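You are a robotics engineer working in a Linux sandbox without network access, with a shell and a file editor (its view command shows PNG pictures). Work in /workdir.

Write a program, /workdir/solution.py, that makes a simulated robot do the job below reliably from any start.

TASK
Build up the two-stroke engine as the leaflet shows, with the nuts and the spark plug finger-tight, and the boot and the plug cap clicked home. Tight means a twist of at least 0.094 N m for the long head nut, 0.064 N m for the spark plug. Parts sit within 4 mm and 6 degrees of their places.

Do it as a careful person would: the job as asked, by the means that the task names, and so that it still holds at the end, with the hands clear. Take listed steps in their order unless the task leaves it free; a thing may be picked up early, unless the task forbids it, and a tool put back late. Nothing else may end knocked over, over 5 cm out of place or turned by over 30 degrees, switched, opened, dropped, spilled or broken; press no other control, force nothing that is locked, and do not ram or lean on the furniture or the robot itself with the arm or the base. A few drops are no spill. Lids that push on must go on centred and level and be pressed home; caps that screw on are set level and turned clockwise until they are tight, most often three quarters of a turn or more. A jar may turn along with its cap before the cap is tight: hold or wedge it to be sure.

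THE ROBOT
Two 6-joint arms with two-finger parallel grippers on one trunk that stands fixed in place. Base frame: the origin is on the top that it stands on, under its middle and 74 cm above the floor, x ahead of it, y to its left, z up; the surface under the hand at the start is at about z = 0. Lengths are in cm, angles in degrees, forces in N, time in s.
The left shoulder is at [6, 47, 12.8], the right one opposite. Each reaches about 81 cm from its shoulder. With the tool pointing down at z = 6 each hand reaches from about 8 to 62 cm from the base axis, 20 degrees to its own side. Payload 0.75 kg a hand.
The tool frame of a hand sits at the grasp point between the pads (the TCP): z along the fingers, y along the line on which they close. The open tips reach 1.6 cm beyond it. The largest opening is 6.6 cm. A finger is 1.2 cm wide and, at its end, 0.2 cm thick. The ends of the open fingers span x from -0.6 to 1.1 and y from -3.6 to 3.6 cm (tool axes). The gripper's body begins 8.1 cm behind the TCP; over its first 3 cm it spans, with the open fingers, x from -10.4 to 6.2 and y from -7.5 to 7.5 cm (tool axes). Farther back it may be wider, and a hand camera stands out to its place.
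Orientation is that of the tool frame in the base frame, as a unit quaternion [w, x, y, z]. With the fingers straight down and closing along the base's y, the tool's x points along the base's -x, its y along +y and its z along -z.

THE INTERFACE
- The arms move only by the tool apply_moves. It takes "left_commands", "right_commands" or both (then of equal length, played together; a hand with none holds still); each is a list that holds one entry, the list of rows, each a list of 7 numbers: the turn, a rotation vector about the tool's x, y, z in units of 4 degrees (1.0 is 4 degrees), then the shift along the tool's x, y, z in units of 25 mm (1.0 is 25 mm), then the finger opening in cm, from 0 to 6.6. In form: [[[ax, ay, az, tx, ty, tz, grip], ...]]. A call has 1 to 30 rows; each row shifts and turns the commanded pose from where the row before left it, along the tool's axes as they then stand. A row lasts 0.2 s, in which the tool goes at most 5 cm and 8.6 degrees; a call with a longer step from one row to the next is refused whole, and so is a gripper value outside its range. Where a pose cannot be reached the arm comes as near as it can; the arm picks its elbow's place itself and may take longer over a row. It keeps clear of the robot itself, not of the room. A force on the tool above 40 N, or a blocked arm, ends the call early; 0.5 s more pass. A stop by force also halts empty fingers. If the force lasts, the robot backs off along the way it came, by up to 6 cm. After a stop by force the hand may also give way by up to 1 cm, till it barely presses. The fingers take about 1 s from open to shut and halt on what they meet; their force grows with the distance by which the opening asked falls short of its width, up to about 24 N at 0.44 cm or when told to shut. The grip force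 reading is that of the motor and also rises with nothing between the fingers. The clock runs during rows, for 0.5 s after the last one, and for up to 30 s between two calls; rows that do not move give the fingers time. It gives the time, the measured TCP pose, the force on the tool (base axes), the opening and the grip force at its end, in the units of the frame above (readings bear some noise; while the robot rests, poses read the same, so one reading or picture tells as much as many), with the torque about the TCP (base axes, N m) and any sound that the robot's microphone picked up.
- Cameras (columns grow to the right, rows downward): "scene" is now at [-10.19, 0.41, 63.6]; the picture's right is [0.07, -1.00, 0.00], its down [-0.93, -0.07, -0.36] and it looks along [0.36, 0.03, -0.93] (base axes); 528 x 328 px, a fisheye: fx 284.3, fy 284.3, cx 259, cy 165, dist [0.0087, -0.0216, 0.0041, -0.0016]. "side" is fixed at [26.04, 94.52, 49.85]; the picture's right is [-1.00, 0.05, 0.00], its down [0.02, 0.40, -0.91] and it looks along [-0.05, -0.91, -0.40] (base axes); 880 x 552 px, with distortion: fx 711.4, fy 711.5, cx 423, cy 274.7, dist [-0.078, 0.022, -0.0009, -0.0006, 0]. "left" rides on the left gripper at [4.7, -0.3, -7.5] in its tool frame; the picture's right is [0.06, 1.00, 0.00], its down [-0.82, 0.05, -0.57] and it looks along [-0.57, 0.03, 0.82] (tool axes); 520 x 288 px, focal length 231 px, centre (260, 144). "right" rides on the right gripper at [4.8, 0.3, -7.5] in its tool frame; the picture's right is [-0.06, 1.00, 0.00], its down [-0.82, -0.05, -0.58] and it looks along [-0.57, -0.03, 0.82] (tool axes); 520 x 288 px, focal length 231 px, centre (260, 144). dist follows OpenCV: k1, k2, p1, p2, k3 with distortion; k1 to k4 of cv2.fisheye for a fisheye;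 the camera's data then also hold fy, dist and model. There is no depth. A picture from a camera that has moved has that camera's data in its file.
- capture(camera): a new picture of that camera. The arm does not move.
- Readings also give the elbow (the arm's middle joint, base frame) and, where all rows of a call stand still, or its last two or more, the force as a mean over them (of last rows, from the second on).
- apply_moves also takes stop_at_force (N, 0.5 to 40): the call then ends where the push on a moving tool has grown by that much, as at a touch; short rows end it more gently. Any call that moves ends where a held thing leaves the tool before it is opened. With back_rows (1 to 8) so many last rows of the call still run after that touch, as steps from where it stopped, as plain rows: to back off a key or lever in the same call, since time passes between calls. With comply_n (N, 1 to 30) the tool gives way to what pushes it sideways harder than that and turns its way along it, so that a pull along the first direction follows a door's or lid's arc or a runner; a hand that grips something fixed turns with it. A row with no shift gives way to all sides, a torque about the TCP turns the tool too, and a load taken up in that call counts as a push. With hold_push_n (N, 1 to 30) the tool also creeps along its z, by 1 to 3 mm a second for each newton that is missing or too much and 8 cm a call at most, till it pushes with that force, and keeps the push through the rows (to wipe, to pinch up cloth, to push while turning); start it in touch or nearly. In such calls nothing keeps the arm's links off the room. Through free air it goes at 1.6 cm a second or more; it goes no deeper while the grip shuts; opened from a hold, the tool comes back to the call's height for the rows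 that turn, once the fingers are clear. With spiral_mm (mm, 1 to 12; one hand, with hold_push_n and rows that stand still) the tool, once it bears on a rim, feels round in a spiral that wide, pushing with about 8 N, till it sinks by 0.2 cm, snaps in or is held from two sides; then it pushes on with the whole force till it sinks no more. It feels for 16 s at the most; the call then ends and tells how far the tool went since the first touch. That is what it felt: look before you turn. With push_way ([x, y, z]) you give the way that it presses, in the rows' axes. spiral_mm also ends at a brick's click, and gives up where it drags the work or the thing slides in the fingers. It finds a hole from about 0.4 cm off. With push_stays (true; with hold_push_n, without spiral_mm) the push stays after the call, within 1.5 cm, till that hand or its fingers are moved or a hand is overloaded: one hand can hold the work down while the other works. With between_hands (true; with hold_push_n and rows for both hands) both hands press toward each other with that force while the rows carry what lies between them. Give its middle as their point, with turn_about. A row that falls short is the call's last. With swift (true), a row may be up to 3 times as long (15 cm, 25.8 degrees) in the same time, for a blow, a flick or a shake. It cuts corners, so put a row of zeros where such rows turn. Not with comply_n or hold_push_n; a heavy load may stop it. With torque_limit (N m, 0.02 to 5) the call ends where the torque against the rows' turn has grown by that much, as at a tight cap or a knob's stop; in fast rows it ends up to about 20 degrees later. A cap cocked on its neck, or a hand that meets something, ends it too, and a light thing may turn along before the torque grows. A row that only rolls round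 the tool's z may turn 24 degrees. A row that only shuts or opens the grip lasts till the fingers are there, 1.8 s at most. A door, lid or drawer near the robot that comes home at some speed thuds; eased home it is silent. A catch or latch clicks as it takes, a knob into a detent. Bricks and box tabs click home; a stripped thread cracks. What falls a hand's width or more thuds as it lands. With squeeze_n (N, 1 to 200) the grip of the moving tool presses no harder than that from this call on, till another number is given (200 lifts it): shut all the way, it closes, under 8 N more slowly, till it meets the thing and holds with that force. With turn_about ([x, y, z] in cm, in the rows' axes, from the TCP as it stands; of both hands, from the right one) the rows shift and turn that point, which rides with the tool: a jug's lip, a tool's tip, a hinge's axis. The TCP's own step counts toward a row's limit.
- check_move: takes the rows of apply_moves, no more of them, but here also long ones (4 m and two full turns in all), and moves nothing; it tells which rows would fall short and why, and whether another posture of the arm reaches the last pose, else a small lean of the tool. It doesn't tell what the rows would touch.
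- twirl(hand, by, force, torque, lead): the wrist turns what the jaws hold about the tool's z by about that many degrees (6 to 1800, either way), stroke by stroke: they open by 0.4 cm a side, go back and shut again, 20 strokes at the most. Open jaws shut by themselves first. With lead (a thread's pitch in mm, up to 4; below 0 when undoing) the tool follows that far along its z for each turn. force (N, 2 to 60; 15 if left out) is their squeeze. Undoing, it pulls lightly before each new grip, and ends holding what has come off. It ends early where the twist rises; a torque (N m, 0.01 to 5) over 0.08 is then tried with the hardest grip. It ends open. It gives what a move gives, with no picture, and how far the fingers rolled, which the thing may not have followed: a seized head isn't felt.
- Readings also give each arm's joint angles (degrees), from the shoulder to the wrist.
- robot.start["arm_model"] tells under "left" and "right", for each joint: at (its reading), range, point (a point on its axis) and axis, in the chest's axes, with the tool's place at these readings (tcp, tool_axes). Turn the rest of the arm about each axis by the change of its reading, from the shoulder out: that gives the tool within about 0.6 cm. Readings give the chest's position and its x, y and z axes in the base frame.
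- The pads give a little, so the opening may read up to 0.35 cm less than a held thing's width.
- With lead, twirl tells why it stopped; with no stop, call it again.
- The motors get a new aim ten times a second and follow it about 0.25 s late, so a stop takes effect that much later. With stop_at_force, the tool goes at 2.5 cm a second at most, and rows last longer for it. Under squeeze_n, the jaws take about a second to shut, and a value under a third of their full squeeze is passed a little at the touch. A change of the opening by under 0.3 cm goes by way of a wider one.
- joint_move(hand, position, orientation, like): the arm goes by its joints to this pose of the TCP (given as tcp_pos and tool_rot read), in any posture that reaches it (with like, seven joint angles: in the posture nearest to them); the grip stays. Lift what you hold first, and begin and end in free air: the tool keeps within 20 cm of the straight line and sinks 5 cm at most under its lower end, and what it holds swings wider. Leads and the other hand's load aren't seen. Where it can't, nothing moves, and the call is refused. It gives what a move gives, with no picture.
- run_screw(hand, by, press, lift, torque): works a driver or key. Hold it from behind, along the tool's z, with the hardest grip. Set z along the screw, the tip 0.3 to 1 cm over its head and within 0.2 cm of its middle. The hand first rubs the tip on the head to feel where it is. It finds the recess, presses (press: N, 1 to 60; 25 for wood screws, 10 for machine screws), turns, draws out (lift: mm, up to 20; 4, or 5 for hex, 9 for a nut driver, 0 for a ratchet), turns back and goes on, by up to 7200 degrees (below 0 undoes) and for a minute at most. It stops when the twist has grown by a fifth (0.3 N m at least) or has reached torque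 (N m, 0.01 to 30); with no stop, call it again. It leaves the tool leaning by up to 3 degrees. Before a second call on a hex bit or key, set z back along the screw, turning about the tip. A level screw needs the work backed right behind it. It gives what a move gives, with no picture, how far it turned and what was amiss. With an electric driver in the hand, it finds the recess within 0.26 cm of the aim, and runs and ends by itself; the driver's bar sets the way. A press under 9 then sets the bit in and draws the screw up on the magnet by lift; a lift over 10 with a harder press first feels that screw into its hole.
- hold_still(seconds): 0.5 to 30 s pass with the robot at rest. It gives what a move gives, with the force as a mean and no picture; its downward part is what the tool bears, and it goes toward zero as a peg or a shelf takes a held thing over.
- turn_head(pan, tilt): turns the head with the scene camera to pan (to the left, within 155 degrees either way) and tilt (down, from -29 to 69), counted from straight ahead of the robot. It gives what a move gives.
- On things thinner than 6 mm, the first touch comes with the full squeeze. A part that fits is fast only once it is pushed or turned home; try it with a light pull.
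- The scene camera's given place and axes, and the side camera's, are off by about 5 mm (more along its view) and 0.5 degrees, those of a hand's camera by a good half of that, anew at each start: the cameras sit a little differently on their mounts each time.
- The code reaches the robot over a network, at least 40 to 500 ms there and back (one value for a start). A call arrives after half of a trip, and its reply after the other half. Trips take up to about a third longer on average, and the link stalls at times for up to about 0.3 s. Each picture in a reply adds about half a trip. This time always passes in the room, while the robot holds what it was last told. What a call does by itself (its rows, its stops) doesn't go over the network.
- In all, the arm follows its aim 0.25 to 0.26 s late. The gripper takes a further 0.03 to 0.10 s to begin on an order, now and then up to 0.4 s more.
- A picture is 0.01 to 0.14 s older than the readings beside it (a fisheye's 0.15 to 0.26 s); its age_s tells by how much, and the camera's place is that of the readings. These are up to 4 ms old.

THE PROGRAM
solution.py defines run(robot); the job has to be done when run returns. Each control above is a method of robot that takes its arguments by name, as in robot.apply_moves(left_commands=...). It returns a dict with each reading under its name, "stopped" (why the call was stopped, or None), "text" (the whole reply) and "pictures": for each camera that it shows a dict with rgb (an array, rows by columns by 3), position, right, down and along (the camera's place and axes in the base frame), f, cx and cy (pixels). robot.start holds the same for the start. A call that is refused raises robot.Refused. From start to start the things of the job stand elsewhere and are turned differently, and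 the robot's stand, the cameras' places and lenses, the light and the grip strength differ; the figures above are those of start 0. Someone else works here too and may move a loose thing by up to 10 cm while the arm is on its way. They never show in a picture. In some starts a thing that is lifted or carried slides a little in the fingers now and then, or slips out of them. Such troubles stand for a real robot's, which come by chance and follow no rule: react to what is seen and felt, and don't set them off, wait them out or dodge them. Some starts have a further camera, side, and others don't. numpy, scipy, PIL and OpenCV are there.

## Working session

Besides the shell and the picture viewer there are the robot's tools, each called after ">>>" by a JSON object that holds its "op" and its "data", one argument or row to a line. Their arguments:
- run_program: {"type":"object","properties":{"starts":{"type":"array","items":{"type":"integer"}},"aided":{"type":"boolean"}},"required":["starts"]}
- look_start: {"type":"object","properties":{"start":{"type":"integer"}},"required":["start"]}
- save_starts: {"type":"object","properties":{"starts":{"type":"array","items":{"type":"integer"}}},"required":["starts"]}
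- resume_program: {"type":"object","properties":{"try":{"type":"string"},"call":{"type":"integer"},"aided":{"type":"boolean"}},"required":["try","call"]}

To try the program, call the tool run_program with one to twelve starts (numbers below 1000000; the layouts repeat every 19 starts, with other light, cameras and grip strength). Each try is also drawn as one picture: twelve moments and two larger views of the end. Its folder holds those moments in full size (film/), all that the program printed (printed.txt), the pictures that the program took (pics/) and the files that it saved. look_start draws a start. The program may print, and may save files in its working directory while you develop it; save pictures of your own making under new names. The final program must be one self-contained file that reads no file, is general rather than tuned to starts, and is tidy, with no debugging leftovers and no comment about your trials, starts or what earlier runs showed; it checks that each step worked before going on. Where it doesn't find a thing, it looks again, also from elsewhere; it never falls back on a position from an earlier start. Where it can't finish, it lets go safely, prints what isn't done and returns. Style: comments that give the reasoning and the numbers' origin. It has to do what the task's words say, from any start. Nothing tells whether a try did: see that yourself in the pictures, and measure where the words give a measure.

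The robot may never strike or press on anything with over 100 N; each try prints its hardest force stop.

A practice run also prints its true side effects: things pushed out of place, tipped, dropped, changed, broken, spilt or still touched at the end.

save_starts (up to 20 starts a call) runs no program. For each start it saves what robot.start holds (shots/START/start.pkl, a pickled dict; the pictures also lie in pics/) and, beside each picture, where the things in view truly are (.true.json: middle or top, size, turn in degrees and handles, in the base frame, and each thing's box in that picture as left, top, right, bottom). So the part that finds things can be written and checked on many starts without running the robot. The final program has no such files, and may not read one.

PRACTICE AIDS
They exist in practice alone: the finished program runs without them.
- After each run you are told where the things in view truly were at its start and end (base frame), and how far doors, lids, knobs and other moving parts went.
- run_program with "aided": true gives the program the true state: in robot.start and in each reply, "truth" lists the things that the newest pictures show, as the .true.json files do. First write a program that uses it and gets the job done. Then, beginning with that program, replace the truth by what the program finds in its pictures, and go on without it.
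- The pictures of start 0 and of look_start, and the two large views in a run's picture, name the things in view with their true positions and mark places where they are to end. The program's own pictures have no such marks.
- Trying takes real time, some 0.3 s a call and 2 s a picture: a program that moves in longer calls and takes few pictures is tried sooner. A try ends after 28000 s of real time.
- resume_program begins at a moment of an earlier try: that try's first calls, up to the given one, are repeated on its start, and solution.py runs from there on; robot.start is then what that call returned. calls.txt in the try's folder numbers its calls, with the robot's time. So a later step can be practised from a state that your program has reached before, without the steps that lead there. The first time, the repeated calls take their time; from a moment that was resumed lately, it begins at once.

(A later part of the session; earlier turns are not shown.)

```bash
cd /workdir; for s in 39 49; do awk '/===== nut/{f=1} f' runs/015_start$s/log.txt | grep -v -E "checkpoint" | sed 's/stopped in row/row/; s/the torque grew.*/TORQUE/' | cut -c1-150 | head -75; echo; done
```

```text
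[360 1244s] ===== nut (2.1, 2.5) real 3160
[360 1244s] plan nut left [1.96] lean 15 final True [3.69 2.79] 
[364 1267s] make_out nut 0.48 [ 12.38 -15.32 1.15] [([11.7, -15.2, 1.2], 41.0, 0)]
[366 1272s] make_out nut 0.58 [ 12.4 -15.33 1.15] [([11.7, -15.2, 1.2], 41.0, 0)]
[366 1272s] nut end 0.99 15.172358 10.75046
[374 1295s] width 1.24 33.0 of 1.29 [-0.08 -0.18 0.2 0.01 0.12 -0.02]
[376 1299s] in hand 0.57 [ 12.43 -15.07 6.16] 1.6 [([11.8, -14.9, 6.2], 39.0, 0)] w 1.24
[376 1299s] plan nut left [0.54] lean 16 final True [0. 2.54] 
[378 1309s] in hand 0.46 [32.49 3.57 24.62] 0.5 [([31.8, 3.8, 24.4], 60.0, 1)] w 1.24
[380 1314s] in hand 0.42 [32.32 3.79 23.78] 0.3 [([31.7, 4.0, 23.5], 60.0, 1)] w 1.24
[386 1331s] aim 0 [-0.09 0.08 -0.04 0.66 0.4 -0.33]
[387 1334s] set on [-0.09 0.07 0.76 1.1 0.62 -0.68]
[389 1341s] pulled 0.73 -0.0
[393 1348s] make_out nut 0.48 [32.21 3.8 23.11] [([31.6, 4.0, 23.0], 20.0, 0)]
[393 1348s] seated [-0.14 0.02 0.59] 0.3 [([31.6, 4.0, 23.0], 20.0, 0)]
[393 1348s] screw nut left -8 -250 -405
[397 1366s] turn True True 124 164 w 1.27 T [-0.03 -0.13 0.17] [([31.6, 4.0, 23.0], -104.0, 0)]
[399 1375s] turn True True 120 284 w 1.28 T [ 0.04 -0.19 0.16] [([31.6, 4.0, 22.9], 135.0, 0)]
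[401 1383s] turn True True 120 405 w 1.25 T [-0.06 -0.16 0.15] [([31.6, 4.0, 22.9], 15.0, 0)]
[403 1391s] turn True True 120 524 w 1.26 T [-0.04 -0.13 0.14] [([31.6, 4.0, 22.9], -105.0, 0)]
[405 1400s] turn True True 120 644 w 1.25 T [-0.04 -0.13 0.13] [([31.6, 4.0, 22.8], 135.0, 0)]
[407 1408s] turn True True 120 765 w 1.26 T [-0.01 -0.11 0.17] [([31.6, 4.0, 22.8], 15.0, 0)]
[409 1416s] turn True True 120 884 w 1.24 T [ 0.07 -0.15 0.17] [([31.6, 4.0, 22.8], -104.0, 0)]
[411 1424s] turn True True 120 1005 w 1.26 T [-0.05 -0.18 0.13] [([31.6, 4.0, 22.7], 135.0, 0)]
[413 1432s] turn True True 120 1124 w 1.27 T [-0.02 -0.16 0.15] [([31.6, 4.0, 22.7], 15.0, 0)]
[415 1441s] turn True True 120 1245 w 1.24 T [ 0.06 -0.2 0.12] [([31.6, 4.0, 22.7], -105.0, 0)]
[417 1450s] turn True True 120 1365 w 1.25 T [ 0.03 -0.19 0.12] [([31.6, 4.1, 22.7], 135.0, 0)]
[419 1458s] turn True True 120 1485 w 1.25 T [-0.08 -0.14 0.19] [([31.6, 4.1, 22.6], 15.0, 0)]
[421 1465s] turn True True 120 1604 w 1.28 T [-0.04 -0.12 0.12] [([31.6, 4.1, 22.6], -104.0, 0)]
[423 1474s] turn True True 120 1725 w 1.28 T [ 0.02 -0.24 0.16] [([31.6, 4.1, 22.6], 135.0, 0)]
[425 1482s] turn True True 120 1845 w 1.26 T [ 0.01 -0.24 0.15] [([31.6, 4.1, 22.5], 15.0, 0)]
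[427 1491s] turn True True 120 1965 w 1.27 T [-0.1 -0.17 0.17] [([31.6, 4.1, 22.5], -105.0, 0)]
[429 1505s] turn False True 120 2085 w 1.24 T [-0.15 -0.19 0.16] [([31.6, 4.1, 22.5], 135.0, 0)]
[431 1518s]  row 18 (left hand): TORQUE
[431 1518s] turn False False 82 2167 w 1.25 T [ 0.2 0.15 -0.24] [([31.6, 4.1, 22.4], 54.0, 0)]
[432 1521s]  row 6 (left hand): TORQUE
[432 1521s] turn False False 7 2173 w 1.26 T [ 0.15 0.19 -0.15] [([31.6, 4.1, 22.4], 48.0, 0)]
[436 1530s] make_out nut 0.31 [32.29 3.83 22.5 ] [([31.6, 4.1, 22.4], 48.0, 0)]
[436 1530s] tight 2173 [-0.07 0.06 -0.03] [([31.6, 4.1, 22.4], 48.0, 0)]
[436 1530s] ===== nut (-2.1, -2.5) real 4025
[436 1530s] plan nut right [2.82] lean 15 final True [3.89 2.79] 
[440 1549s]  jumped nut 0.3 0.45 [0.05 0.17 0.19 0.1 0.36 2.77]
[440 1549s] make_out nut 0.45 [ 16.68 -36.78 0.89] [([16.0, -36.7, 1.2], 166.0, 0)]
[442 1554s] make_out nut 0.48 [ 16.66 -36.78 0.85] [([16.0, -36.7, 1.2], 166.0, 0)]
[442 1554s] nut end 0.98 11.323331 9.5429
[445 1564s] width 1.44 32.9 of 1.49 [ 0.03 0.03 -0.01 0.51 -0.46 0.19]
[447 1568s] in hand 0.53 [ 16.63 -36.89 6. ] 1.7 [([16.0, -36.8, 6.3], 166.0, 1)] w 1.44
[447 1568s] plan nut right [0.72] lean 14 final True [0. 2.74] 
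[450 1582s]  jumped nut 0.36 0.42 [-0. 0.01 -0.31 -0.33 0.45 -1.15]
[450 1582s] in hand 0.42 [28.13 -1.3 24.92] 0.4 [([27.4, -1.1, 24.9], -29.0, 2)] w 1.44
[452 1587s] in hand 0.47 [28.1 -1.14 23.54] 0.4 [([27.4, -0.9, 23.5], -31.0, 1)] w 1.44
[456 1600s] aim 0 [-0.04 0. 0.13 -0.06 0.37 -1.39]
[457 1602s] set on [-0.15 -0.03 0.74 0.12 0.85 -3.92]
[459 1610s] pulled 0.56 0.01
[463 1618s]  jumped nut 0.2 0.39 [ -0.03 0.07 -0.01 -1.13 9.55 -25.03]
[463 1618s] make_out nut 0.39 [28.1 -1.17 23.16] [([27.4, -0.9, 23.0], -44.0, 0)]
[463 1618s] seated [-0.04 0.02 0.62] 0.7 [([27.4, -0.9, 23.0], -44.0, 0)]
[463 1618s] screw nut right -15 -130 -280
[467 1635s] turn True True 113 153 w 1.3 T [0.14 0.09 0.19] [([27.4, -0.9, 23.0], -160.0, 0)]
[469 1645s] turn True True 119 273 w 1.26 T [0.1 0.12 0.1 ] [([27.4, -0.9, 23.0], 81.0, 0)]
[471 1652s] turn True True 120 393 w 1.29 T [0.12 0.07 0.16] [([27.4, -0.9, 22.9], -39.0, 0)]
[473 1661s] turn True True 120 513 w 1.28 T [ 0.16 -0.03 0.12] [([27.4, -0.9, 22.9], -160.0, 0)]
[475 1671s] turn True True 120 633 w 1.26 T [ 0.16 -0.06 0.17] [([27.4, -1.0, 22.9], 81.0, 0)]
[477 1679s] turn True True 120 753 w 1.23 T [0.17 0.13 0.14] [([27.4, -1.0, 22.8], -39.0, 0)]
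[479 1689s] turn True True 120 873 w 1.24 T [0.22 0.05 0.17] [([27.4, -1.0, 22.8], -159.0, 0)]
[481 1699s] turn True True 120 993 w 1.26 T [0.17 0.08 0.21] [([27.4, -1.0, 22.8], 81.0, 0)]
[483 1709s] turn True True 120 1113 w 1.27 T [0.16 0.09 0.18] [([27.4, -1.0, 22.7], -39.0, 0)]
[485 1719s] turn True True 120 1233 w 1.26 T [0.15 0.1 0.16] [([27.4, -1.0, 22.7], -159.0, 0)]
[487 1729s] turn True True 120 1353 w 1.24 T [0.07 0.11 0.2 ] [([27.4, -1.0, 22.7], 81.0, 0)]
[489 1738s] turn True True 120 1473 w 1.26 T [ 0.2 -0.05 0.18] [([27.4, -1.0, 22.6], -39.0, 0)]
[491 1747s] turn True True 120 1593 w 1.27 T [0.07 0.16 0.17] [([27.4, -1.0, 22.6], -159.0, 0)]
[493 1756s] turn True True 120 1713 w 1.27 T [0.18 0.02 0.15] [([27.4, -1.0, 22.6], 81.0, 0)]
[495 1766s] turn True True 120 1833 w 1.25 T [0.19 0.07 0.21] [([27.4, -1.0, 22.5], -39.0, 0)]
[497 1775s] turn True True 120 1953 w 1.26 T [0.19 0.02 0.14] [([27.4, -1.0, 22.5], -159.0, 0)]
[499 1784s] turn True True 57 2010 w 1.25 T [0.16 0.1 0.13] [([27.4, -1.0, 22.5], 144.0, 0)]

[325 956s] ===== nut (2.1, 2.5) real 2900
[325 956s] plan nut left [2.69] lean 45 final True [3.69 2.79] 
[329 975s]  jumped nut 0.53 0.66 [ 0.03 0.02 0.05 -1.73 2.55 14.43]
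[329 975s] make_out nut 0.66 [ 8.63 -18.56 1.07] [([8.2, -18.6, 1.2], 146.0, 0)]
[329 975s] plan nut left [3.38] lean 45 final True [3.69 2.79] 
[331 981s] make_out nut 0.62 [ 8.61 -18.58 1.04] [([8.2, -18.6, 1.2], 146.0, 0)]
[333 986s] make_out nut 0.64 [ 8.61 -18.58 1.02] [([8.2, -18.6, 1.2], 146.0, 0)]
[333 986s] nut end 0.94 14.895326 11.23497
[337 997s] width 1.26 29.2 of 1.29 [ 0.01 0.05 -0.18 0.36 -0.31 0.21]
[339 1001s] in hand 0.64 [ 8.55 -18.53 5.35] 2.3 [([8.1, -18.6, 5.6], 146.0, 1)] w 1.26
[339 1001s] plan nut left [0.53] lean 46 final True [0. 2.56] 
[342 1014s] in hand 0.55 [37.12 8.86 24.85] 0.3 [([36.8, 8.8, 25.0], -166.0, 2)] w 1.26
[344 1018s] in hand 0.55 [36.97 9.21 23.88] 0.3 [([36.6, 9.1, 24.1], -166.0, 2)] w 1.26
[349 1032s] aim 0 [-0.02 -0.02 0.08 0.31 0.21 -0.26]
[350 1034s] set on [-0.07 -0.04 0.27 1.36 0.12 -1.52]
[352 1040s] pulled 0.27 -0.0
[356 1048s]  jumped nut 0.41 0.47 [ 0.02 -0.01 0.45 -1.97 -1.46 -2.02]
[356 1048s] make_out nut 0.47 [36.86 9.08 22.72] [([36.6, 9.0, 23.0], 153.0, 0)]
[356 1048s] seated [-0.06 -0.06 0.15] 2.4 [([36.6, 9.0, 23.0], 153.0, 0)]
[356 1048s] screw nut left 0 -155 -490
[362 1070s] turn True True 285 325 w 1.28 T [-0.06 -0.23 0.09] [([36.6, 9.0, 22.9], -129.0, 0)]
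[364 1082s] turn True True 300 625 w 1.26 T [0.09 0.1 0.07] [([36.6, 9.0, 22.9], -69.0, 0)]
[366 1096s] turn True True 300 925 w 1.29 T [0.05 0.11 0.09] [([36.6, 9.0, 22.8], -9.0, 0)]
[368 1109s] turn True True 301 1226 w 1.26 T [0.07 0.1 0.11] [([36.6, 9.0, 22.7], 50.0, 0)]
[370 1121s] turn True True 300 1525 w 1.26 T [ 0.02 -0.05 0.09] [([36.6, 9.0, 22.6], 111.0, 0)]
[372 1135s] turn True True 300 1825 w 1.27 T [-0.28 -0.25 0.06] [([36.6, 9.0, 22.5], 171.0, 0)]
[374 1146s] turn True True 184 2010 w 1.27 T [ 0.16 -0.06 0.13] [([36.6, 9.0, 22.5], -14.0, 0)]
[375 1152s] turn False True 116 2125 w 1.23 T [-0.06 -0.11 0.06] [([36.6, 9.0, 22.4], -130.0, 0)]
[377 1166s]  row 13 (left hand): TORQUE
[377 1166s] turn False False 49 2174 w 1.25 T [-0.17 -0.05 -0.18] [([36.6, 9.0, 22.4], -178.0, 0)]
[378 1168s]  row 4 (left hand): TORQUE
[378 1168s] turn False False 2 2176 w 1.25 T [-0.17 -0.09 -0.21] [([36.6, 9.0, 22.4], -180.0, 0)]
[382 1175s] make_out nut 0.45 [36.95 9.17 22.56] [([36.6, 9.0, 22.4], -179.0, 0)]
[382 1175s] tight 2176 [-0. 0.01 -0.01] [([36.6, 9.0, 22.4], -179.0, 0)]
[382 1175s] ===== nut (-2.1, -2.5) real 3403
[382 1175s] plan nut right [5.54] lean 40 final True [3.89 2.79] 
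[386 1194s]  jumped nut 0.38 0.61 [ 0.1 -0.05 0.01 0. 2.02 24.24]
[386 1194s] make_out nut 0.61 [ 50.97 -13.86 1.07] [([50.4, -14.1, 1.2], 72.0, 0)]
[386 1194s] plan nut right [3.96] lean 40 final True [2.49 2.79] 
[388 1198s] make_out nut 0.59 [ 50.97 -13.86 1.07] [([50.4, -14.1, 1.2], 72.0, 0)]
[390 1203s] make_out nut 0.59 [ 50.96 -13.85 1.08] [([50.4, -14.1, 1.2], 72.0, 0)]
[390 1203s] nut end 0.96 11.248333 10.74042
[393 1212s] width 1.22 28.6 of 1.29 [-0.01 -0.01 0.06 -0.32 -0.13 -0.21]
[395 1216s] in hand 0.53 [ 50.9 -13.79 5.9 ] 1.0 [([50.4, -14.0, 6.0], 73.0, 0)] w 1.22
[395 1216s] plan nut right [1.] lean 40 final True [0. 2.52] 
[397 1224s]  jumped nut 0.43 0.58 [-0. -0.12 -0.01 4.84 -0.59 -0.07]
[397 1224s] in hand 0.58 [33.01 4.04 24.77] 5.1 [([32.6, 3.8, 24.8], 133.0, 1)] w 1.22
[399 1229s] in hand 0.53 [32.78 4.08 23.9 ] 0.9 [([32.3, 3.9, 23.9], 134.0, 4)] w 1.22
[401 1236s] aim 0 [-0.02 -0.02 0.07 0.42 -0.15 -0.4 ]
[402 1238s] set on [-0.04 0.04 0.64 -0.08 0.22 -0.42]
[404 1244s] pulled 0.59 0.71
[407 1254s] in hand 0.58 [32.72 4.17 23.59] 2.6 [([32.3, 4.0, 23.6], 134.0, 5)] w 1.22
[410 1263s] aim 1 [ 0. -0.02 -0.12 0.05 0.28 1.78]
[411 1265s] set on [-0.05 -0.09 0.66 -0.17 0.65 1.52]
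[413 1271s] pulled 0.62 0.25
[416 1281s] in hand 0.61 [32.74 3.86 23.58] 1.6 [([32.3, 3.7, 23.5], 134.0, 3)] w 1.22
[418 1287s] aim 2 [-0.03 -0. -0.11 -0.41 0.13 0.1 ]
[419 1289s] set on [-0.01 -0.04 0.59 -0.63 0.46 0.18]
[421 1296s] pulled 0.44 -0.0
[425 1304s] make_out nut 0.54 [32.76 4.15 23.14] [([32.4, 4.0, 23.0], 95.0, 0)]
[425 1304s] seated [0.06 0.02 0.58] 0.1 [([32.4, 4.0, 23.0], 95.0, 0)]
[425 1304s] screw nut left -8 -270 -390
[430 1328s] turn True True 65 105 w 1.28 T [-0.1 -0.07 0.1 ] [([32.4, 4.0, 23.0], 30.0, 0)]
[432 1334s] turn True True 60 165 w 1.25 T [ 0.04 -0.14 0.09] [([32.4, 4.0, 23.0], -30.0, 0)]
[434 1341s] turn True True 60 225 w 1.25 T [-0.01 -0.16 0.07] [([32.4, 4.0, 23.0], -90.0, 0)]
[436 1349s] turn True True 120 345 w 1.27 T [-0.05 -0.16 0.16] [([32.4, 4.0, 22.9], 150.0, 0)]
[438 1356s] turn True True 60 405 w 1.26 T [-0.04 -0.18 0.12] [([32.4, 4.0, 22.9], 90.0, 0)]
[440 1364s] turn True True 120 525 w 1.25 T [-0.04 -0.13 0.11] [([32.4, 4.0, 22.9], -30.0, 0)]
[442 1370s] turn True True 60 585 w 1.28 T [-0.01 -0.1 0.14] [([32.4, 4.0, 22.9], -90.0, 0)]
[444 1378s] turn True True 120 705 w 1.24 T [-0.02 -0.07 0.12] [([32.4, 4.0, 22.8], 150.0, 0)]
[446 1384s] turn True True 60 765 w 1.29 T [-0.08 -0.09 0.12] [([32.4, 4.0, 22.8], 90.0, 0)]
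[448 1391s] turn True True 60 825 w 1.26 T [-0.09 -0.12 0.1 ] [([32.4, 4.0, 22.8], 30.0, 0)]
[450 1397s] turn True True 60 885 w 1.24 T [-0.03 -0.12 0.17] [([32.4, 4.0, 22.8], -30.0, 0)]
[452 1404s] turn True True 60 945 w 1.24 T [-0.01 -0.14 0.09] [([32.4, 4.0, 22.8], -90.0, 0)]
[454 1412s] turn True True 120 1065 w 1.28 T [-0.04 -0.14 0.13] [([32.4, 4.0, 22.7], 150.0, 0)]
```

```bash
cd /workdir; ls; wc -l src/*.py dev/*.py; free -m; ps aux --sort=-rss | head -8
```

```text
__pycache__
dev
pics
runs
shots
solution.py
src
start0
   249 src/a_geometry.py
   214 src/b_vision.py
   154 src/c_things.py
    96 src/d_belief.py
   226 src/e_arm.py
   269 src/f_scene.py
   118 src/g_finding.py
   299 src/h_parts.py
   299 src/i_hands.py
   213 src/j_mating.py
    88 src/k_run.py
    18 dev/ba.py
    59 dev/ba2.py
    30 dev/cam.py
   115 dev/common.py
    29 dev/dv.py
    16 dev/e1.py
    35 dev/e2.py
    46 dev/e3.py
    54 dev/fing.py
    80 dev/harness.py
   129 dev/lib0.py
    11 dev/m.py
   197 dev/mock.py
    24 dev/model0.py
    56 dev/model1.py
    11 dev/mont.py
    15 dev/sheet.py
    18 dev/show.py
    12 dev/t.py
    20 dev/t2.py
     9 dev/t3.py
    11 dev/t4.py
    24 dev/t5.py
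    15 dev/t6.py
     9 dev/t7.py
    13 dev/tab.py
    18 dev/tf.py
    29 dev/tp.py
    25 dev/x1.py
    20 dev/x2.py
    56 dev/x3.py
     9 dev/x4.py
  3438 total
               total        used        free      shared  buff/cache   available
Mem:            3987         389        3194          13         661        3597
Swap:              0           0           0
USER       PID %CPU %MEM    VSZ   RSS TTY      STAT START   TIME COMMAND
root         1  0.7  0.3  68348 14144 ?        S<Ll 16:45   2:29 /process_api --firecracker-init --addr 0.0.0.0:2024 --max-ws-buffer-size 32768 --block-local-connections --log-vsock-port 5002 --control-vsock-port 5001 --listen-vsock-port 2024 --tcp-readiness-only --auth-required
agent    16649  0.0  0.1   7112  4172 ?        R    22:07   0:00 ps aux --sort=-rss
agent      576  0.0  0.0   6240  3712 ?        Ss   16:46   0:00 bash /dev/fd/3
agent    16642  0.0  0.0   6240  3512 ?        S    22:07   0:00 bash /dev/fd/3
agent    16613  0.0  0.0   7696  3448 ?        S    22:07   0:00 sleep 60
agent    16650  0.0  0.0   7696  3240 ?        S    22:07   0:00 head -8
```

```bash
cd /workdir; cat src/a_geometry.py src/b_vision.py
```

```text
import contextlib
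import functools
import itertools
import re
from collections import Counter
from dataclasses import dataclass

import cv2
import numpy as np
from scipy.spatial import ConvexHull, cKDTree
from scipy.spatial.transform import Rotation


class Trouble(Exception):
    """A step did not work."""


# ======================================================================================
# Poses. A pose is a 4 x 4 matrix; lengths are in cm and angles in degrees throughout.
# ======================================================================================

X, Y, Z = np.eye(3)


def length(v):
    return np.sqrt(np.einsum("...i,...i", v, v))


def unit(v):
    return v / np.maximum(length(v), 1e-12)[..., None]


def turn(rotvec):
    """The rotation matrix of a rotation vector in degrees."""
    return cv2.Rodrigues(np.radians(np.asarray(rotvec, float)))[0]


def rotvec(R):
    return np.degrees(Rotation.from_matrix(R[:3, :3]).as_rotvec())


def pose(p=(0, 0, 0), R=None):
    T = np.eye(4)
    T[:3, 3] = p
    if R is not None:
        T[:3, :3] = R
    return T


def inv(T):
    return pose(-T[:3, :3].T @ T[:3, 3], T[:3, :3].T)


def place(T, points):
    return np.asarray(points, float) @ T[:3, :3].T + T[:3, 3]


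def nudged(T, d):
    """T shifted by d[:3] and turned about its own origin by d[3:], both in the outer axes."""
    return pose(T[:3, 3] + d[:3], turn(d[3:]) @ T[:3, :3])


def raised(T, height):
    return pose(height * Z) @ T


def spun(T, degrees):
    """T turned about its own z."""
    return T @ pose(R=turn(degrees * Z))


def bearing(v):
    """The direction of a vector seen from above, counter-clockwise from x."""
    return np.degrees(np.arctan2(v[1], v[0]))


def offset(T, T0):
    """The d for which nudged(T0, d) is T."""
    return np.r_[T[:3, 3] - T0[:3, 3], rotvec(T[:3, :3] @ T0[:3, :3].T)]


def angle(a, b):
    return np.degrees(np.arccos(np.clip(unit(a) @ unit(b), -1, 1)))


def swing(a, b):
    """The shortest rotation that takes the direction a to b."""
    return turn(unit(np.cross(a, b) + 1e-9 * X) * angle(a, b))


# ======================================================================================
# Shapes. Every thing is a set of convex solids, some with bores along the thing's z.
# ======================================================================================

def thinned(points, spacing):
    """The first of the points in each cube of that size."""
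    return points[np.sort(np.unique(np.floor(points / spacing), axis=0, return_index=True)[1])]


def through_box(low, high, eye, rays):
    """The numbers of the rays whose lines pass through a box."""
    inverse_rays = 1 / (np.ascontiguousarray(rays.T) + 1e-12)
    a, b = (low - eye)[:, None] * inverse_rays, (high - eye)[:, None] * inverse_rays
    return np.nonzero(np.minimum(a, b).max(0) <= np.maximum(a, b).min(0))[0]


class Solid:
    """The convex hull of some points. bores are (x, y, radius); paint names the colour."""

    def __init__(self, points, paint, bores=(), edged=True):
        self.hull = hull = ConvexHull(points)
        self.points = np.asarray(points, float)[hull.vertices]
        self.paint, self.bores, self.edged = paint, bores, edged
        self.planes = np.unique(hull.equations.round(5), axis=0)
        self.low, self.high = self.points.min(0), self.points.max(0)

    def edges(self, step):
        """Rows of point, direction, the two faces' normals and length along every edge."""
        hull, rows = self.hull, []
        for i, j in itertools.product(range(len(hull.simplices)), range(3)):
            other = hull.neighbors[i, j]
            n1, n2 = hull.equations[i, :3], hull.equations[other, :3]
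            if other < i or n1 @ n2 > 0.9999:
                continue
            a, b = hull.points[np.delete(hull.simplices[i], j)]
            count = int(np.ceil(length(b - a) / step))
            rows += [[*(a + (b - a) * (k + 0.5) / count), *unit(b - a), *n1, *n2, length(b - a) / count] for k in range(count)]
        for x, y, r in self.bores:
            count = max(16, int(2 * np.pi * r / step))
            for (z, n), a in itertools.product(((self.low[2], -1), (self.high[2], 1)),
                                               np.arange(count) * 2 * np.pi / count):
                c, s = np.cos(a), np.sin(a)
                rows.append([x + r * c, y + r * s, z, -s, c, 0, 0, 0, n, -c, -s, 0, 2 * np.pi * r / count])
        return np.array(rows)

    @functools.cache
    def skin(self, spacing):
        """Points all over the surface, at most about spacing apart, corners first."""
        points = [self.points]
        for corners in self.hull.points[self.hull.simplices]:
            a, b, c = corners[np.argsort(-length(corners[[1, 2, 0]] - corners[[2, 0, 1]]))]
            u, v = np.meshgrid(*(np.linspace(0, 1, 2 + int(2 * length(p - a) / spacing)) for p in (b, c)))
            u, v = u[u + v < 1.001], v[u + v < 1.001]
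            points.append(a + np.outer(u, b - a) + np.outer(v, c - a))
        return thinned(np.vstack(points), spacing)

    def entry(self, eye, rays):
        """How far along each ray, in units of its length, it enters the solid (inf: never)."""
        near, result = through_box(self.low, self.high, eye, rays), np.full(len(rays), np.inf)
        if not len(near):
            return result
        with np.errstate(divide="ignore", invalid="ignore"):
            slope = rays[near] @ self.planes[:, :3].T
            t = -(self.planes[:, :3] @ eye + self.planes[:, 3]) / slope
        enter = np.where(slope < 0, t, 0).max(1)
        leave = np.where(slope >= 0, t, np.inf).min(1)
        for x, y, r in self.bores:
            o, d = eye[:2] - (x, y), rays[near, :2]
            a, b = (d * d).sum(1) + 1e-12, d @ o
            root = np.sqrt(np.maximum(b * b - a * (o @ o - r * r), 0))
            enter = np.where((enter > (-b - root) / a) & (enter < (root - b) / a), (root - b) / a, enter)
        result[near] = np.where(enter < leave, enter, np.inf)
        return result


def ring(r, sides=24, x=0, y=0, phase=0):
    a = np.arange(sides) * 2 * np.pi / sides + np.radians(phase)
    return np.c_[x + r * np.cos(a), y + r * np.sin(a)]


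def prism(outline, z0, z1, paint, **more):
    return Solid([(x, y, z) for x, y in outline for z in (z0, z1)], paint, **more)


def box(x0, x1, y0, y1, z0, z1, paint, **more):
    return prism([(x0, y0), (x1, y0), (x1, y1), (x0, y1)], z0, z1, paint, **more)


def plate(width, length, corner, z0, z1, paint, **more):
    """A plate about the z axis, width along x and length along y, with round corners."""
    arc = ring(corner, 20)[:6] + (width / 2 - corner, length / 2 - corner)
    return prism([p * s for p in arc for s in ((1, 1), (1, -1), (-1, 1), (-1, -1))], z0, z1, paint, **more)


def lathe(profile, paint, at=(0, 0), sides=24, axis=2, phase=0, **more):
    """A turned solid from (radius, height) pairs; with axis 0 it lies along x, at (y, z)."""
    points = np.array([(x, y, h) for r, h in profile for x, y in ring(r, sides, *at, phase)])
    return Solid(points if axis == 2 else points[:, [2, 0, 1]], paint, **more)


def rod(r, h0, h1, paint, at=(0, 0), **more):
    return lathe([(r, h0), (r, h1)], paint, at, **more)


class Shape:
    """Solids in one frame, with their edges sampled every step cm."""

    def __init__(self, solids, step=0.25):
        self.solids = solids
        parts = [s.edges(step) if s.edged else np.zeros((0, 13)) for s in solids]
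        rows = np.vstack(parts)
        self.owner = np.repeat(np.arange(len(parts)), [len(p) for p in parts])
        self.edge, self.tangent, self.n1, self.n2 = (rows[:, i:i + 3] for i in (0, 3, 6, 9))
        self.length = rows[:, 12]
        # Faces that meet at over 37 degrees show a crease; flatter edges show only as an outline.
        self.crease = (self.n1 * self.n2).sum(1) < 0.8
        self.points = np.vstack([s.points for s in solids])
        self.low, self.high = self.points.min(0), self.points.max(0)
        self.middle, self.radius = (self.low + self.high) / 2, length(self.high - self.low) / 2

    @functools.cache
    def skin(self, spacing):
        return thinned(np.vstack([s.skin(spacing) for s in self.solids]), spacing)

    @functools.cache
    def faces(self):
        """For each face on which the shape can lie still: its outward normal, and by how many
        degrees the shape may be tipped before it falls over."""
        volumes = [s.hull.volume for s in self.solids]
        mass = np.average([(s.low + s.high) / 2 for s in self.solids], 0, volumes)
        planes, faces = np.unique(ConvexHull(self.points).equations.round(4), axis=0), []
        for *normal, d in planes:
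            height = -(mass @ normal + d)
            inward = -(planes[:, :3] @ (mass + height * np.array(normal)) + planes[:, 3])
            slant = length(np.cross(planes[:, :3], normal))
            tip = np.degrees(np.arctan2((inward[slant > 0.01] / slant[slant > 0.01]).min(), height))
            faces += [(unit(np.array(normal)), tip)] * bool(tip > 0)
        return sorted(faces, key=lambda face: -face[1])

    def tree(self):
        return cKDTree(self.skin(0.3))

    def holds(self, point):
        return any((s.planes[:, :3] @ point + s.planes[:, 3]).max() < 0.3 for s in self.solids)

    def facing(self, eye):
        """The numbers of the edge samples that can show from eye (in the shape's frame)."""
        a, b = ((eye - self.edge) * self.n1).sum(1) > 0, ((eye - self.edge) * self.n2).sum(1) > 0
        return np.nonzero((a != b) | (self.crease & a))[0]

    def entry(self, eye, rays):
        """The distance to the first solid on each ray, and that solid's number."""
        depth, which = np.full(len(rays), np.inf), np.zeros(len(rays), int)
        near = through_box(self.low, self.high, eye, rays)
        if len(near):
            each = np.array([s.entry(eye, rays[near]) for s in self.solids])
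            depth[near], which[near] = each.min(0), each.argmin(0)
        return depth, which


# ======================================================================================
# Fitting shapes to pictures by their edges.
# ======================================================================================

def sample(image, uv):
    """Bilinear values of a float32 image at uv (any leading shape); 0 outside it."""
    flat = uv.reshape(-1, 2).astype(np.float32)
    rows = -(-len(flat) // 1024)
    grid = np.resize(flat, (rows, 1024, 2))
    values = cv2.remap(image, grid, None, cv2.INTER_LINEAR)
    return values.reshape(rows * 1024, -1)[:len(flat)].reshape(*uv.shape[:-1], -1)


class View:
    """One picture, with its lens, its camera's pose T and its edge maps."""

    def __init__(self, picture):
        self.rgb = picture["rgb"]
        self.size = np.array(self.rgb.shape[1::-1])
        self.f = np.array([picture["f"], picture.get("fy", picture["f"])])
        self.centre = np.array([picture["cx"], picture["cy"]]) - 0.5
        self.fisheye = picture["dist"] if picture.get("model") == "fisheye" else None
        u, _, vt = np.linalg.svd(np.array([picture["right"], picture["down"], picture["along"]]).T)
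        self.T = pose(picture["position"], u @ vt)
        self.on_bench, self.fingers, self.scores = None, [], {}    # filled in when it is studied
        # The root lifts the dark parts' edges; dividing by the mean takes out the exposure.
        self.tone = np.sqrt(self.rgb.astype(np.float32) + 6)
        self.tone *= 10 / self.tone.mean()
        smooth = cv2.GaussianBlur(self.tone, (0, 0), 0.6)
        self.gx, self.gy = (cv2.Scharr(smooth, -1, *d, scale=1 / 32) for d in ((1, 0), (0, 1)))
        # Each pixel's edge direction as a doubled angle, of length 1 at a strong edge. Summed
        # along a model's edges this rewards agreement and comes to nothing on mere clutter.
        xx, xy, yy = ((a * b).mean(2) for a, b in ((self.gx, self.gx), (self.gx, self.gy), (self.gy, self.gy)))
        self.grain = {0: np.dstack([xx - yy, 2 * xy]) / (xx + yy + 0.25 ** 2)[..., None]}

    def pixels(self, x, y, z):
        if self.fisheye is None:
            scale = 1 / np.maximum(z, 0.01)
        else:
            r = np.hypot(x, y) + 1e-9
            a = np.arctan2(r, z)
            scale = a * np.polyval([*self.fisheye[::-1], 1], a * a) / r
        return [c * scale * float(f) + float(centre) for c, f, centre in zip((x, y), self.f, self.centre)]

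    def project(self, Q):
        """Pixels of points given in the camera's frame."""
        return np.stack(self.pixels(Q[..., 0], Q[..., 1], Q[..., 2]), -1)

    def rays(self, uv):
        """Unit rays through pixels, in the camera's frame."""
        n = (np.asarray(uv, float) - self.centre) / self.f
        if self.fisheye is not None:
            r = np.maximum(np.linalg.norm(n, axis=-1, keepdims=True), 1e-9)
            a = r
            for _ in range(5):
                a = r / np.polyval([*self.fisheye[::-1], 1], a * a)
            n = n / r * np.tan(np.minimum(a, 1.5))
        return unit(np.concatenate([n, np.ones_like(n[..., :1])], -1))

    def inside(self, uv, border=2):
        return ((uv > border) & (uv < self.size - 1 - border)).all(-1)

    def cover(self, shape, T):
        """The pixels that a shape covers, given its pose in the camera's frame."""
        mask = np.zeros(self.size[::-1], np.uint8)
        for solid in shape.solids:
            Q = place(T, solid.points)
            if self.fisheye is not None or Q[:, 2].min() < 1:
                Q = place(T, solid.skin(1.5))
            if Q[:, 2].max() > 1:
                cv2.fillConvexPoly(mask, cv2.convexHull(np.int32(8 * self.project(Q[Q[:, 2] > 1]))), 1, shift=3)
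        return mask

    def agreement(self, u, v, du, dv, blur=0):
        """How well the picture's edges at u, v run in the directions du, dv, from -1 to 1."""
        if blur not in self.grain:
            self.grain[blur] = cv2.GaussianBlur(self.grain[0], (0, 0), blur)
        e = cv2.remap(self.grain[blur], u.astype(np.float32), v.astype(np.float32), cv2.INTER_LINEAR)
        return (e[..., 0] * (dv * dv - du * du) - e[..., 1] * 2 * du * dv) / (du * du + dv * dv + 1e-9)

    def nearest_edges(self, uv, normal, reach):
        """Along each normal, the offset in pixels to the likeliest edge within reach, and its weight."""
        t = np.arange(-np.ceil(reach * 2 + 1), np.ceil(reach * 2 + 1) + 1) / 2
        at = uv[:, None] + normal[:, None] * t[:, None]
        gx, gy = sample(self.gx, at), sample(self.gy, at)
        nx, ny = normal[:, None, :1], normal[:, None, 1:]
        across = np.sqrt(((gx * nx + gy * ny) ** 2).mean(2))
        along = np.sqrt(((gy * nx - gx * ny) ** 2).mean(2))
        before, here, after = across[:, :-2], across[:, 1:-1], across[:, 2:]
        clean = np.maximum(here - 1.5 * along[:, 1:-1], 0)
        merit = (here > before) * (here >= after) * clean / (clean + 0.5) * np.exp(-(t[1:-1] / reach) ** 2)
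        best = np.arange(len(uv)), merit.argmax(1)
        peak = 0.25 * (before - after)[best] / np.minimum((before + after - 2 * here)[best], -1e-6)
        weight = (merit[best] > 0) * clean[best] ** 2 / (clean[best] ** 2 + 0.2 ** 2)
        return t[1:-1][best[1]] + np.clip(peak, -0.5, 0.5), weight


class Outline:
    """The edges of a shape that show in a view, given its pose T and those of the things that
    may hide it (pairs of shape and pose), all in the camera's frame."""

    def __init__(self, view, shape, T, others=(), limit=1500):
        self.view = view
        eye = inv(T)[:3, 3]
        k = shape.facing(eye)
        k = k[shape.length[k] > 0]
        Q = place(T, shape.edge[k])
        k = k[(Q[:, 2] > 1) & view.inside(view.project(Q))]
        sparse = max(1, len(k) // (3 * limit))
        k = k[::sparse]
        # An edge counts as hidden by what lies over 0.6 mm in front of it.
        rays = shape.edge[k] - eye
        k = k[shape.entry(eye, rays)[0] > 1 - 0.06 / length(rays)]
        for other, To in others:
            back = inv(To)
            rays = place(T, shape.edge[k]) @ back[:3, :3].T
            k = k[other.entry(back[:3, 3], rays)[0] > 1 - 0.15 / length(rays)]
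        stride = 1 + len(k) // limit
        self.index = k = k[::stride]
        self.points, self.tangent = shape.edge[k], shape.tangent[k]
        # Each sample's weight is the number of pixels of edge that it stands for.
        self.weight = self.seen(T)[3] * shape.length[k] * stride * sparse

    def seen(self, T):
        """Points in the camera's frame, pixels, normals and pixels per cm."""
        Q = place(T, self.points)
        uv = self.view.project(Q)
        d = (self.view.project(Q + 0.01 * self.tangent @ T[:3, :3].T) - uv) / 0.01
        return Q, uv, unit(d[:, ::-1] * (1, -1)), length(d)

    def score(self, T, blur=0):
        """The share of the outline that the picture bears out at the pose or poses T."""
        if not len(self.points):
            return np.zeros(T.shape[:-2])
        rows = np.float32(T.reshape(-1, 4, 4).transpose(1, 0, 2)[:3])
        (u, v), (u1, v1) = (self.view.pixels(*(rows @ np.float32(np.vstack([p.T, np.ones(len(p))]))))
                            for p in (self.points, self.points + 0.05 * self.tangent))
        shares = self.view.agreement(u, v, u1 - u, v1 - v, blur) @ self.weight / (self.weight.sum() + 10)
        return shares.reshape(T.shape[:-2])

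    def misfit(self, T, reach):
        """Offsets to the picture's edges, their weights, and their change with a nudge of T."""
        if not len(self.points):
            return np.zeros(0), np.zeros(0), np.zeros((0, 6))
        Q, uv, normal, _ = self.seen(T)
        gap, weight = self.view.nearest_edges(uv, normal, reach)
        by_shift = np.stack([((self.view.project(Q + 1e-3 * a) - uv) * normal).sum(1) / 1e-3 for a in np.eye(3)], 1)
        by_turn = np.radians(np.cross(Q - T[:3, 3], by_shift))
        # Neighbouring pixels err together: 6 px of edge count as one measure, good to 0.5 px.
        return gap, weight * self.weight / (6 * 0.5 ** 2), np.hstack([by_shift, by_turn])


class Outlines:
    """The outlines of one shape in several views; here the poses are in the base frame."""

    def __init__(self, views, shape, T, others, limit):
        self.each = []
        for view in views:
            C = inv(view.T)
            self.each.append((C, Outline(view, shape, C @ T, view.fingers + [(s, C @ To) for s, To in others], limit)))
        self.shares = np.sqrt([outline.weight.sum() + 1e-6 for _, outline in self.each])

    def score(self, T, blur=0):
        return np.average([outline.score(C @ T, blur) for C, outline in self.each], 0, self.shares)

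    def misfit(self, T, reach):
        gaps, weights, changes = zip(*(outline.misfit(C @ T, reach) for C, outline in self.each))
        changes = [J @ np.kron(np.eye(2), C[:3, :3]) for J, (C, _) in zip(changes, self.each)]
        return np.concatenate(gaps), np.concatenate(weights), np.vstack(changes)


def refine(outline, T, d, information, reaches):
    """Robust least squares for the nudge d that lays T's outline on the picture's edges, when
    it is believed beforehand to be zero with that information. Returns d and its information."""
    for reach in reaches:
        gap, weight, J = outline.misfit(nudged(T, d), reach)
        step = np.zeros(6)
        for _ in range(4):
            w = weight / (1 + ((gap - J @ step) / (0.35 * reach)) ** 2) ** 2
            H = information + J.T @ (J * w[:, None])
            step = np.linalg.solve(H, J.T @ (w * gap) - information @ d)
        d = d + step
    return d, H


def slight(T, T0):
    """offset(T, T0) for poses that hardly differ."""
    D = T[:3, :3] @ T0[:3, :3].T
    return np.r_[T[:3, 3] - T0[:3, 3], np.degrees([D[2, 1], D[0, 2], D[1, 0]])]


def many_nudged(T, d):
    out = np.tile(T, (len(d), 1, 1))
    out[:, :3, :3] = Rotation.from_rotvec(d[:, 3:], degrees=True).as_matrix() @ T[:3, :3]
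    out[:, :3, 3] += d[:, :3]
    return out


def search(score, covariance, count=1200, keep=4, blurs=(3, 2, 1.2, 0.7)):
    """The best few of many random nudges, bred over rounds on ever sharper edge maps.
    score(nudges, blur) rates them; they are drawn from the given covariance."""
    rng = np.random.default_rng(0)
    root = np.linalg.cholesky(covariance + 1e-10 * np.eye(len(covariance)))
    z = 1.2 * rng.normal(size=(count, len(root)))
    z[0] = 0
    for i, blur in enumerate(blurs):
        merit = score(z @ root.T, blur)
        order = np.argsort(-merit * np.exp(-0.015 * (z * z).sum(1)))
        if i == len(blurs) - 1:
            return z[order[:keep]] @ root.T
        best = z[order[:count // 40]]
        z = np.vstack([best, np.repeat(best, 20, 0) + 0.45 * 0.55 ** i * rng.normal(size=(20 * len(best), len(root)))])
```

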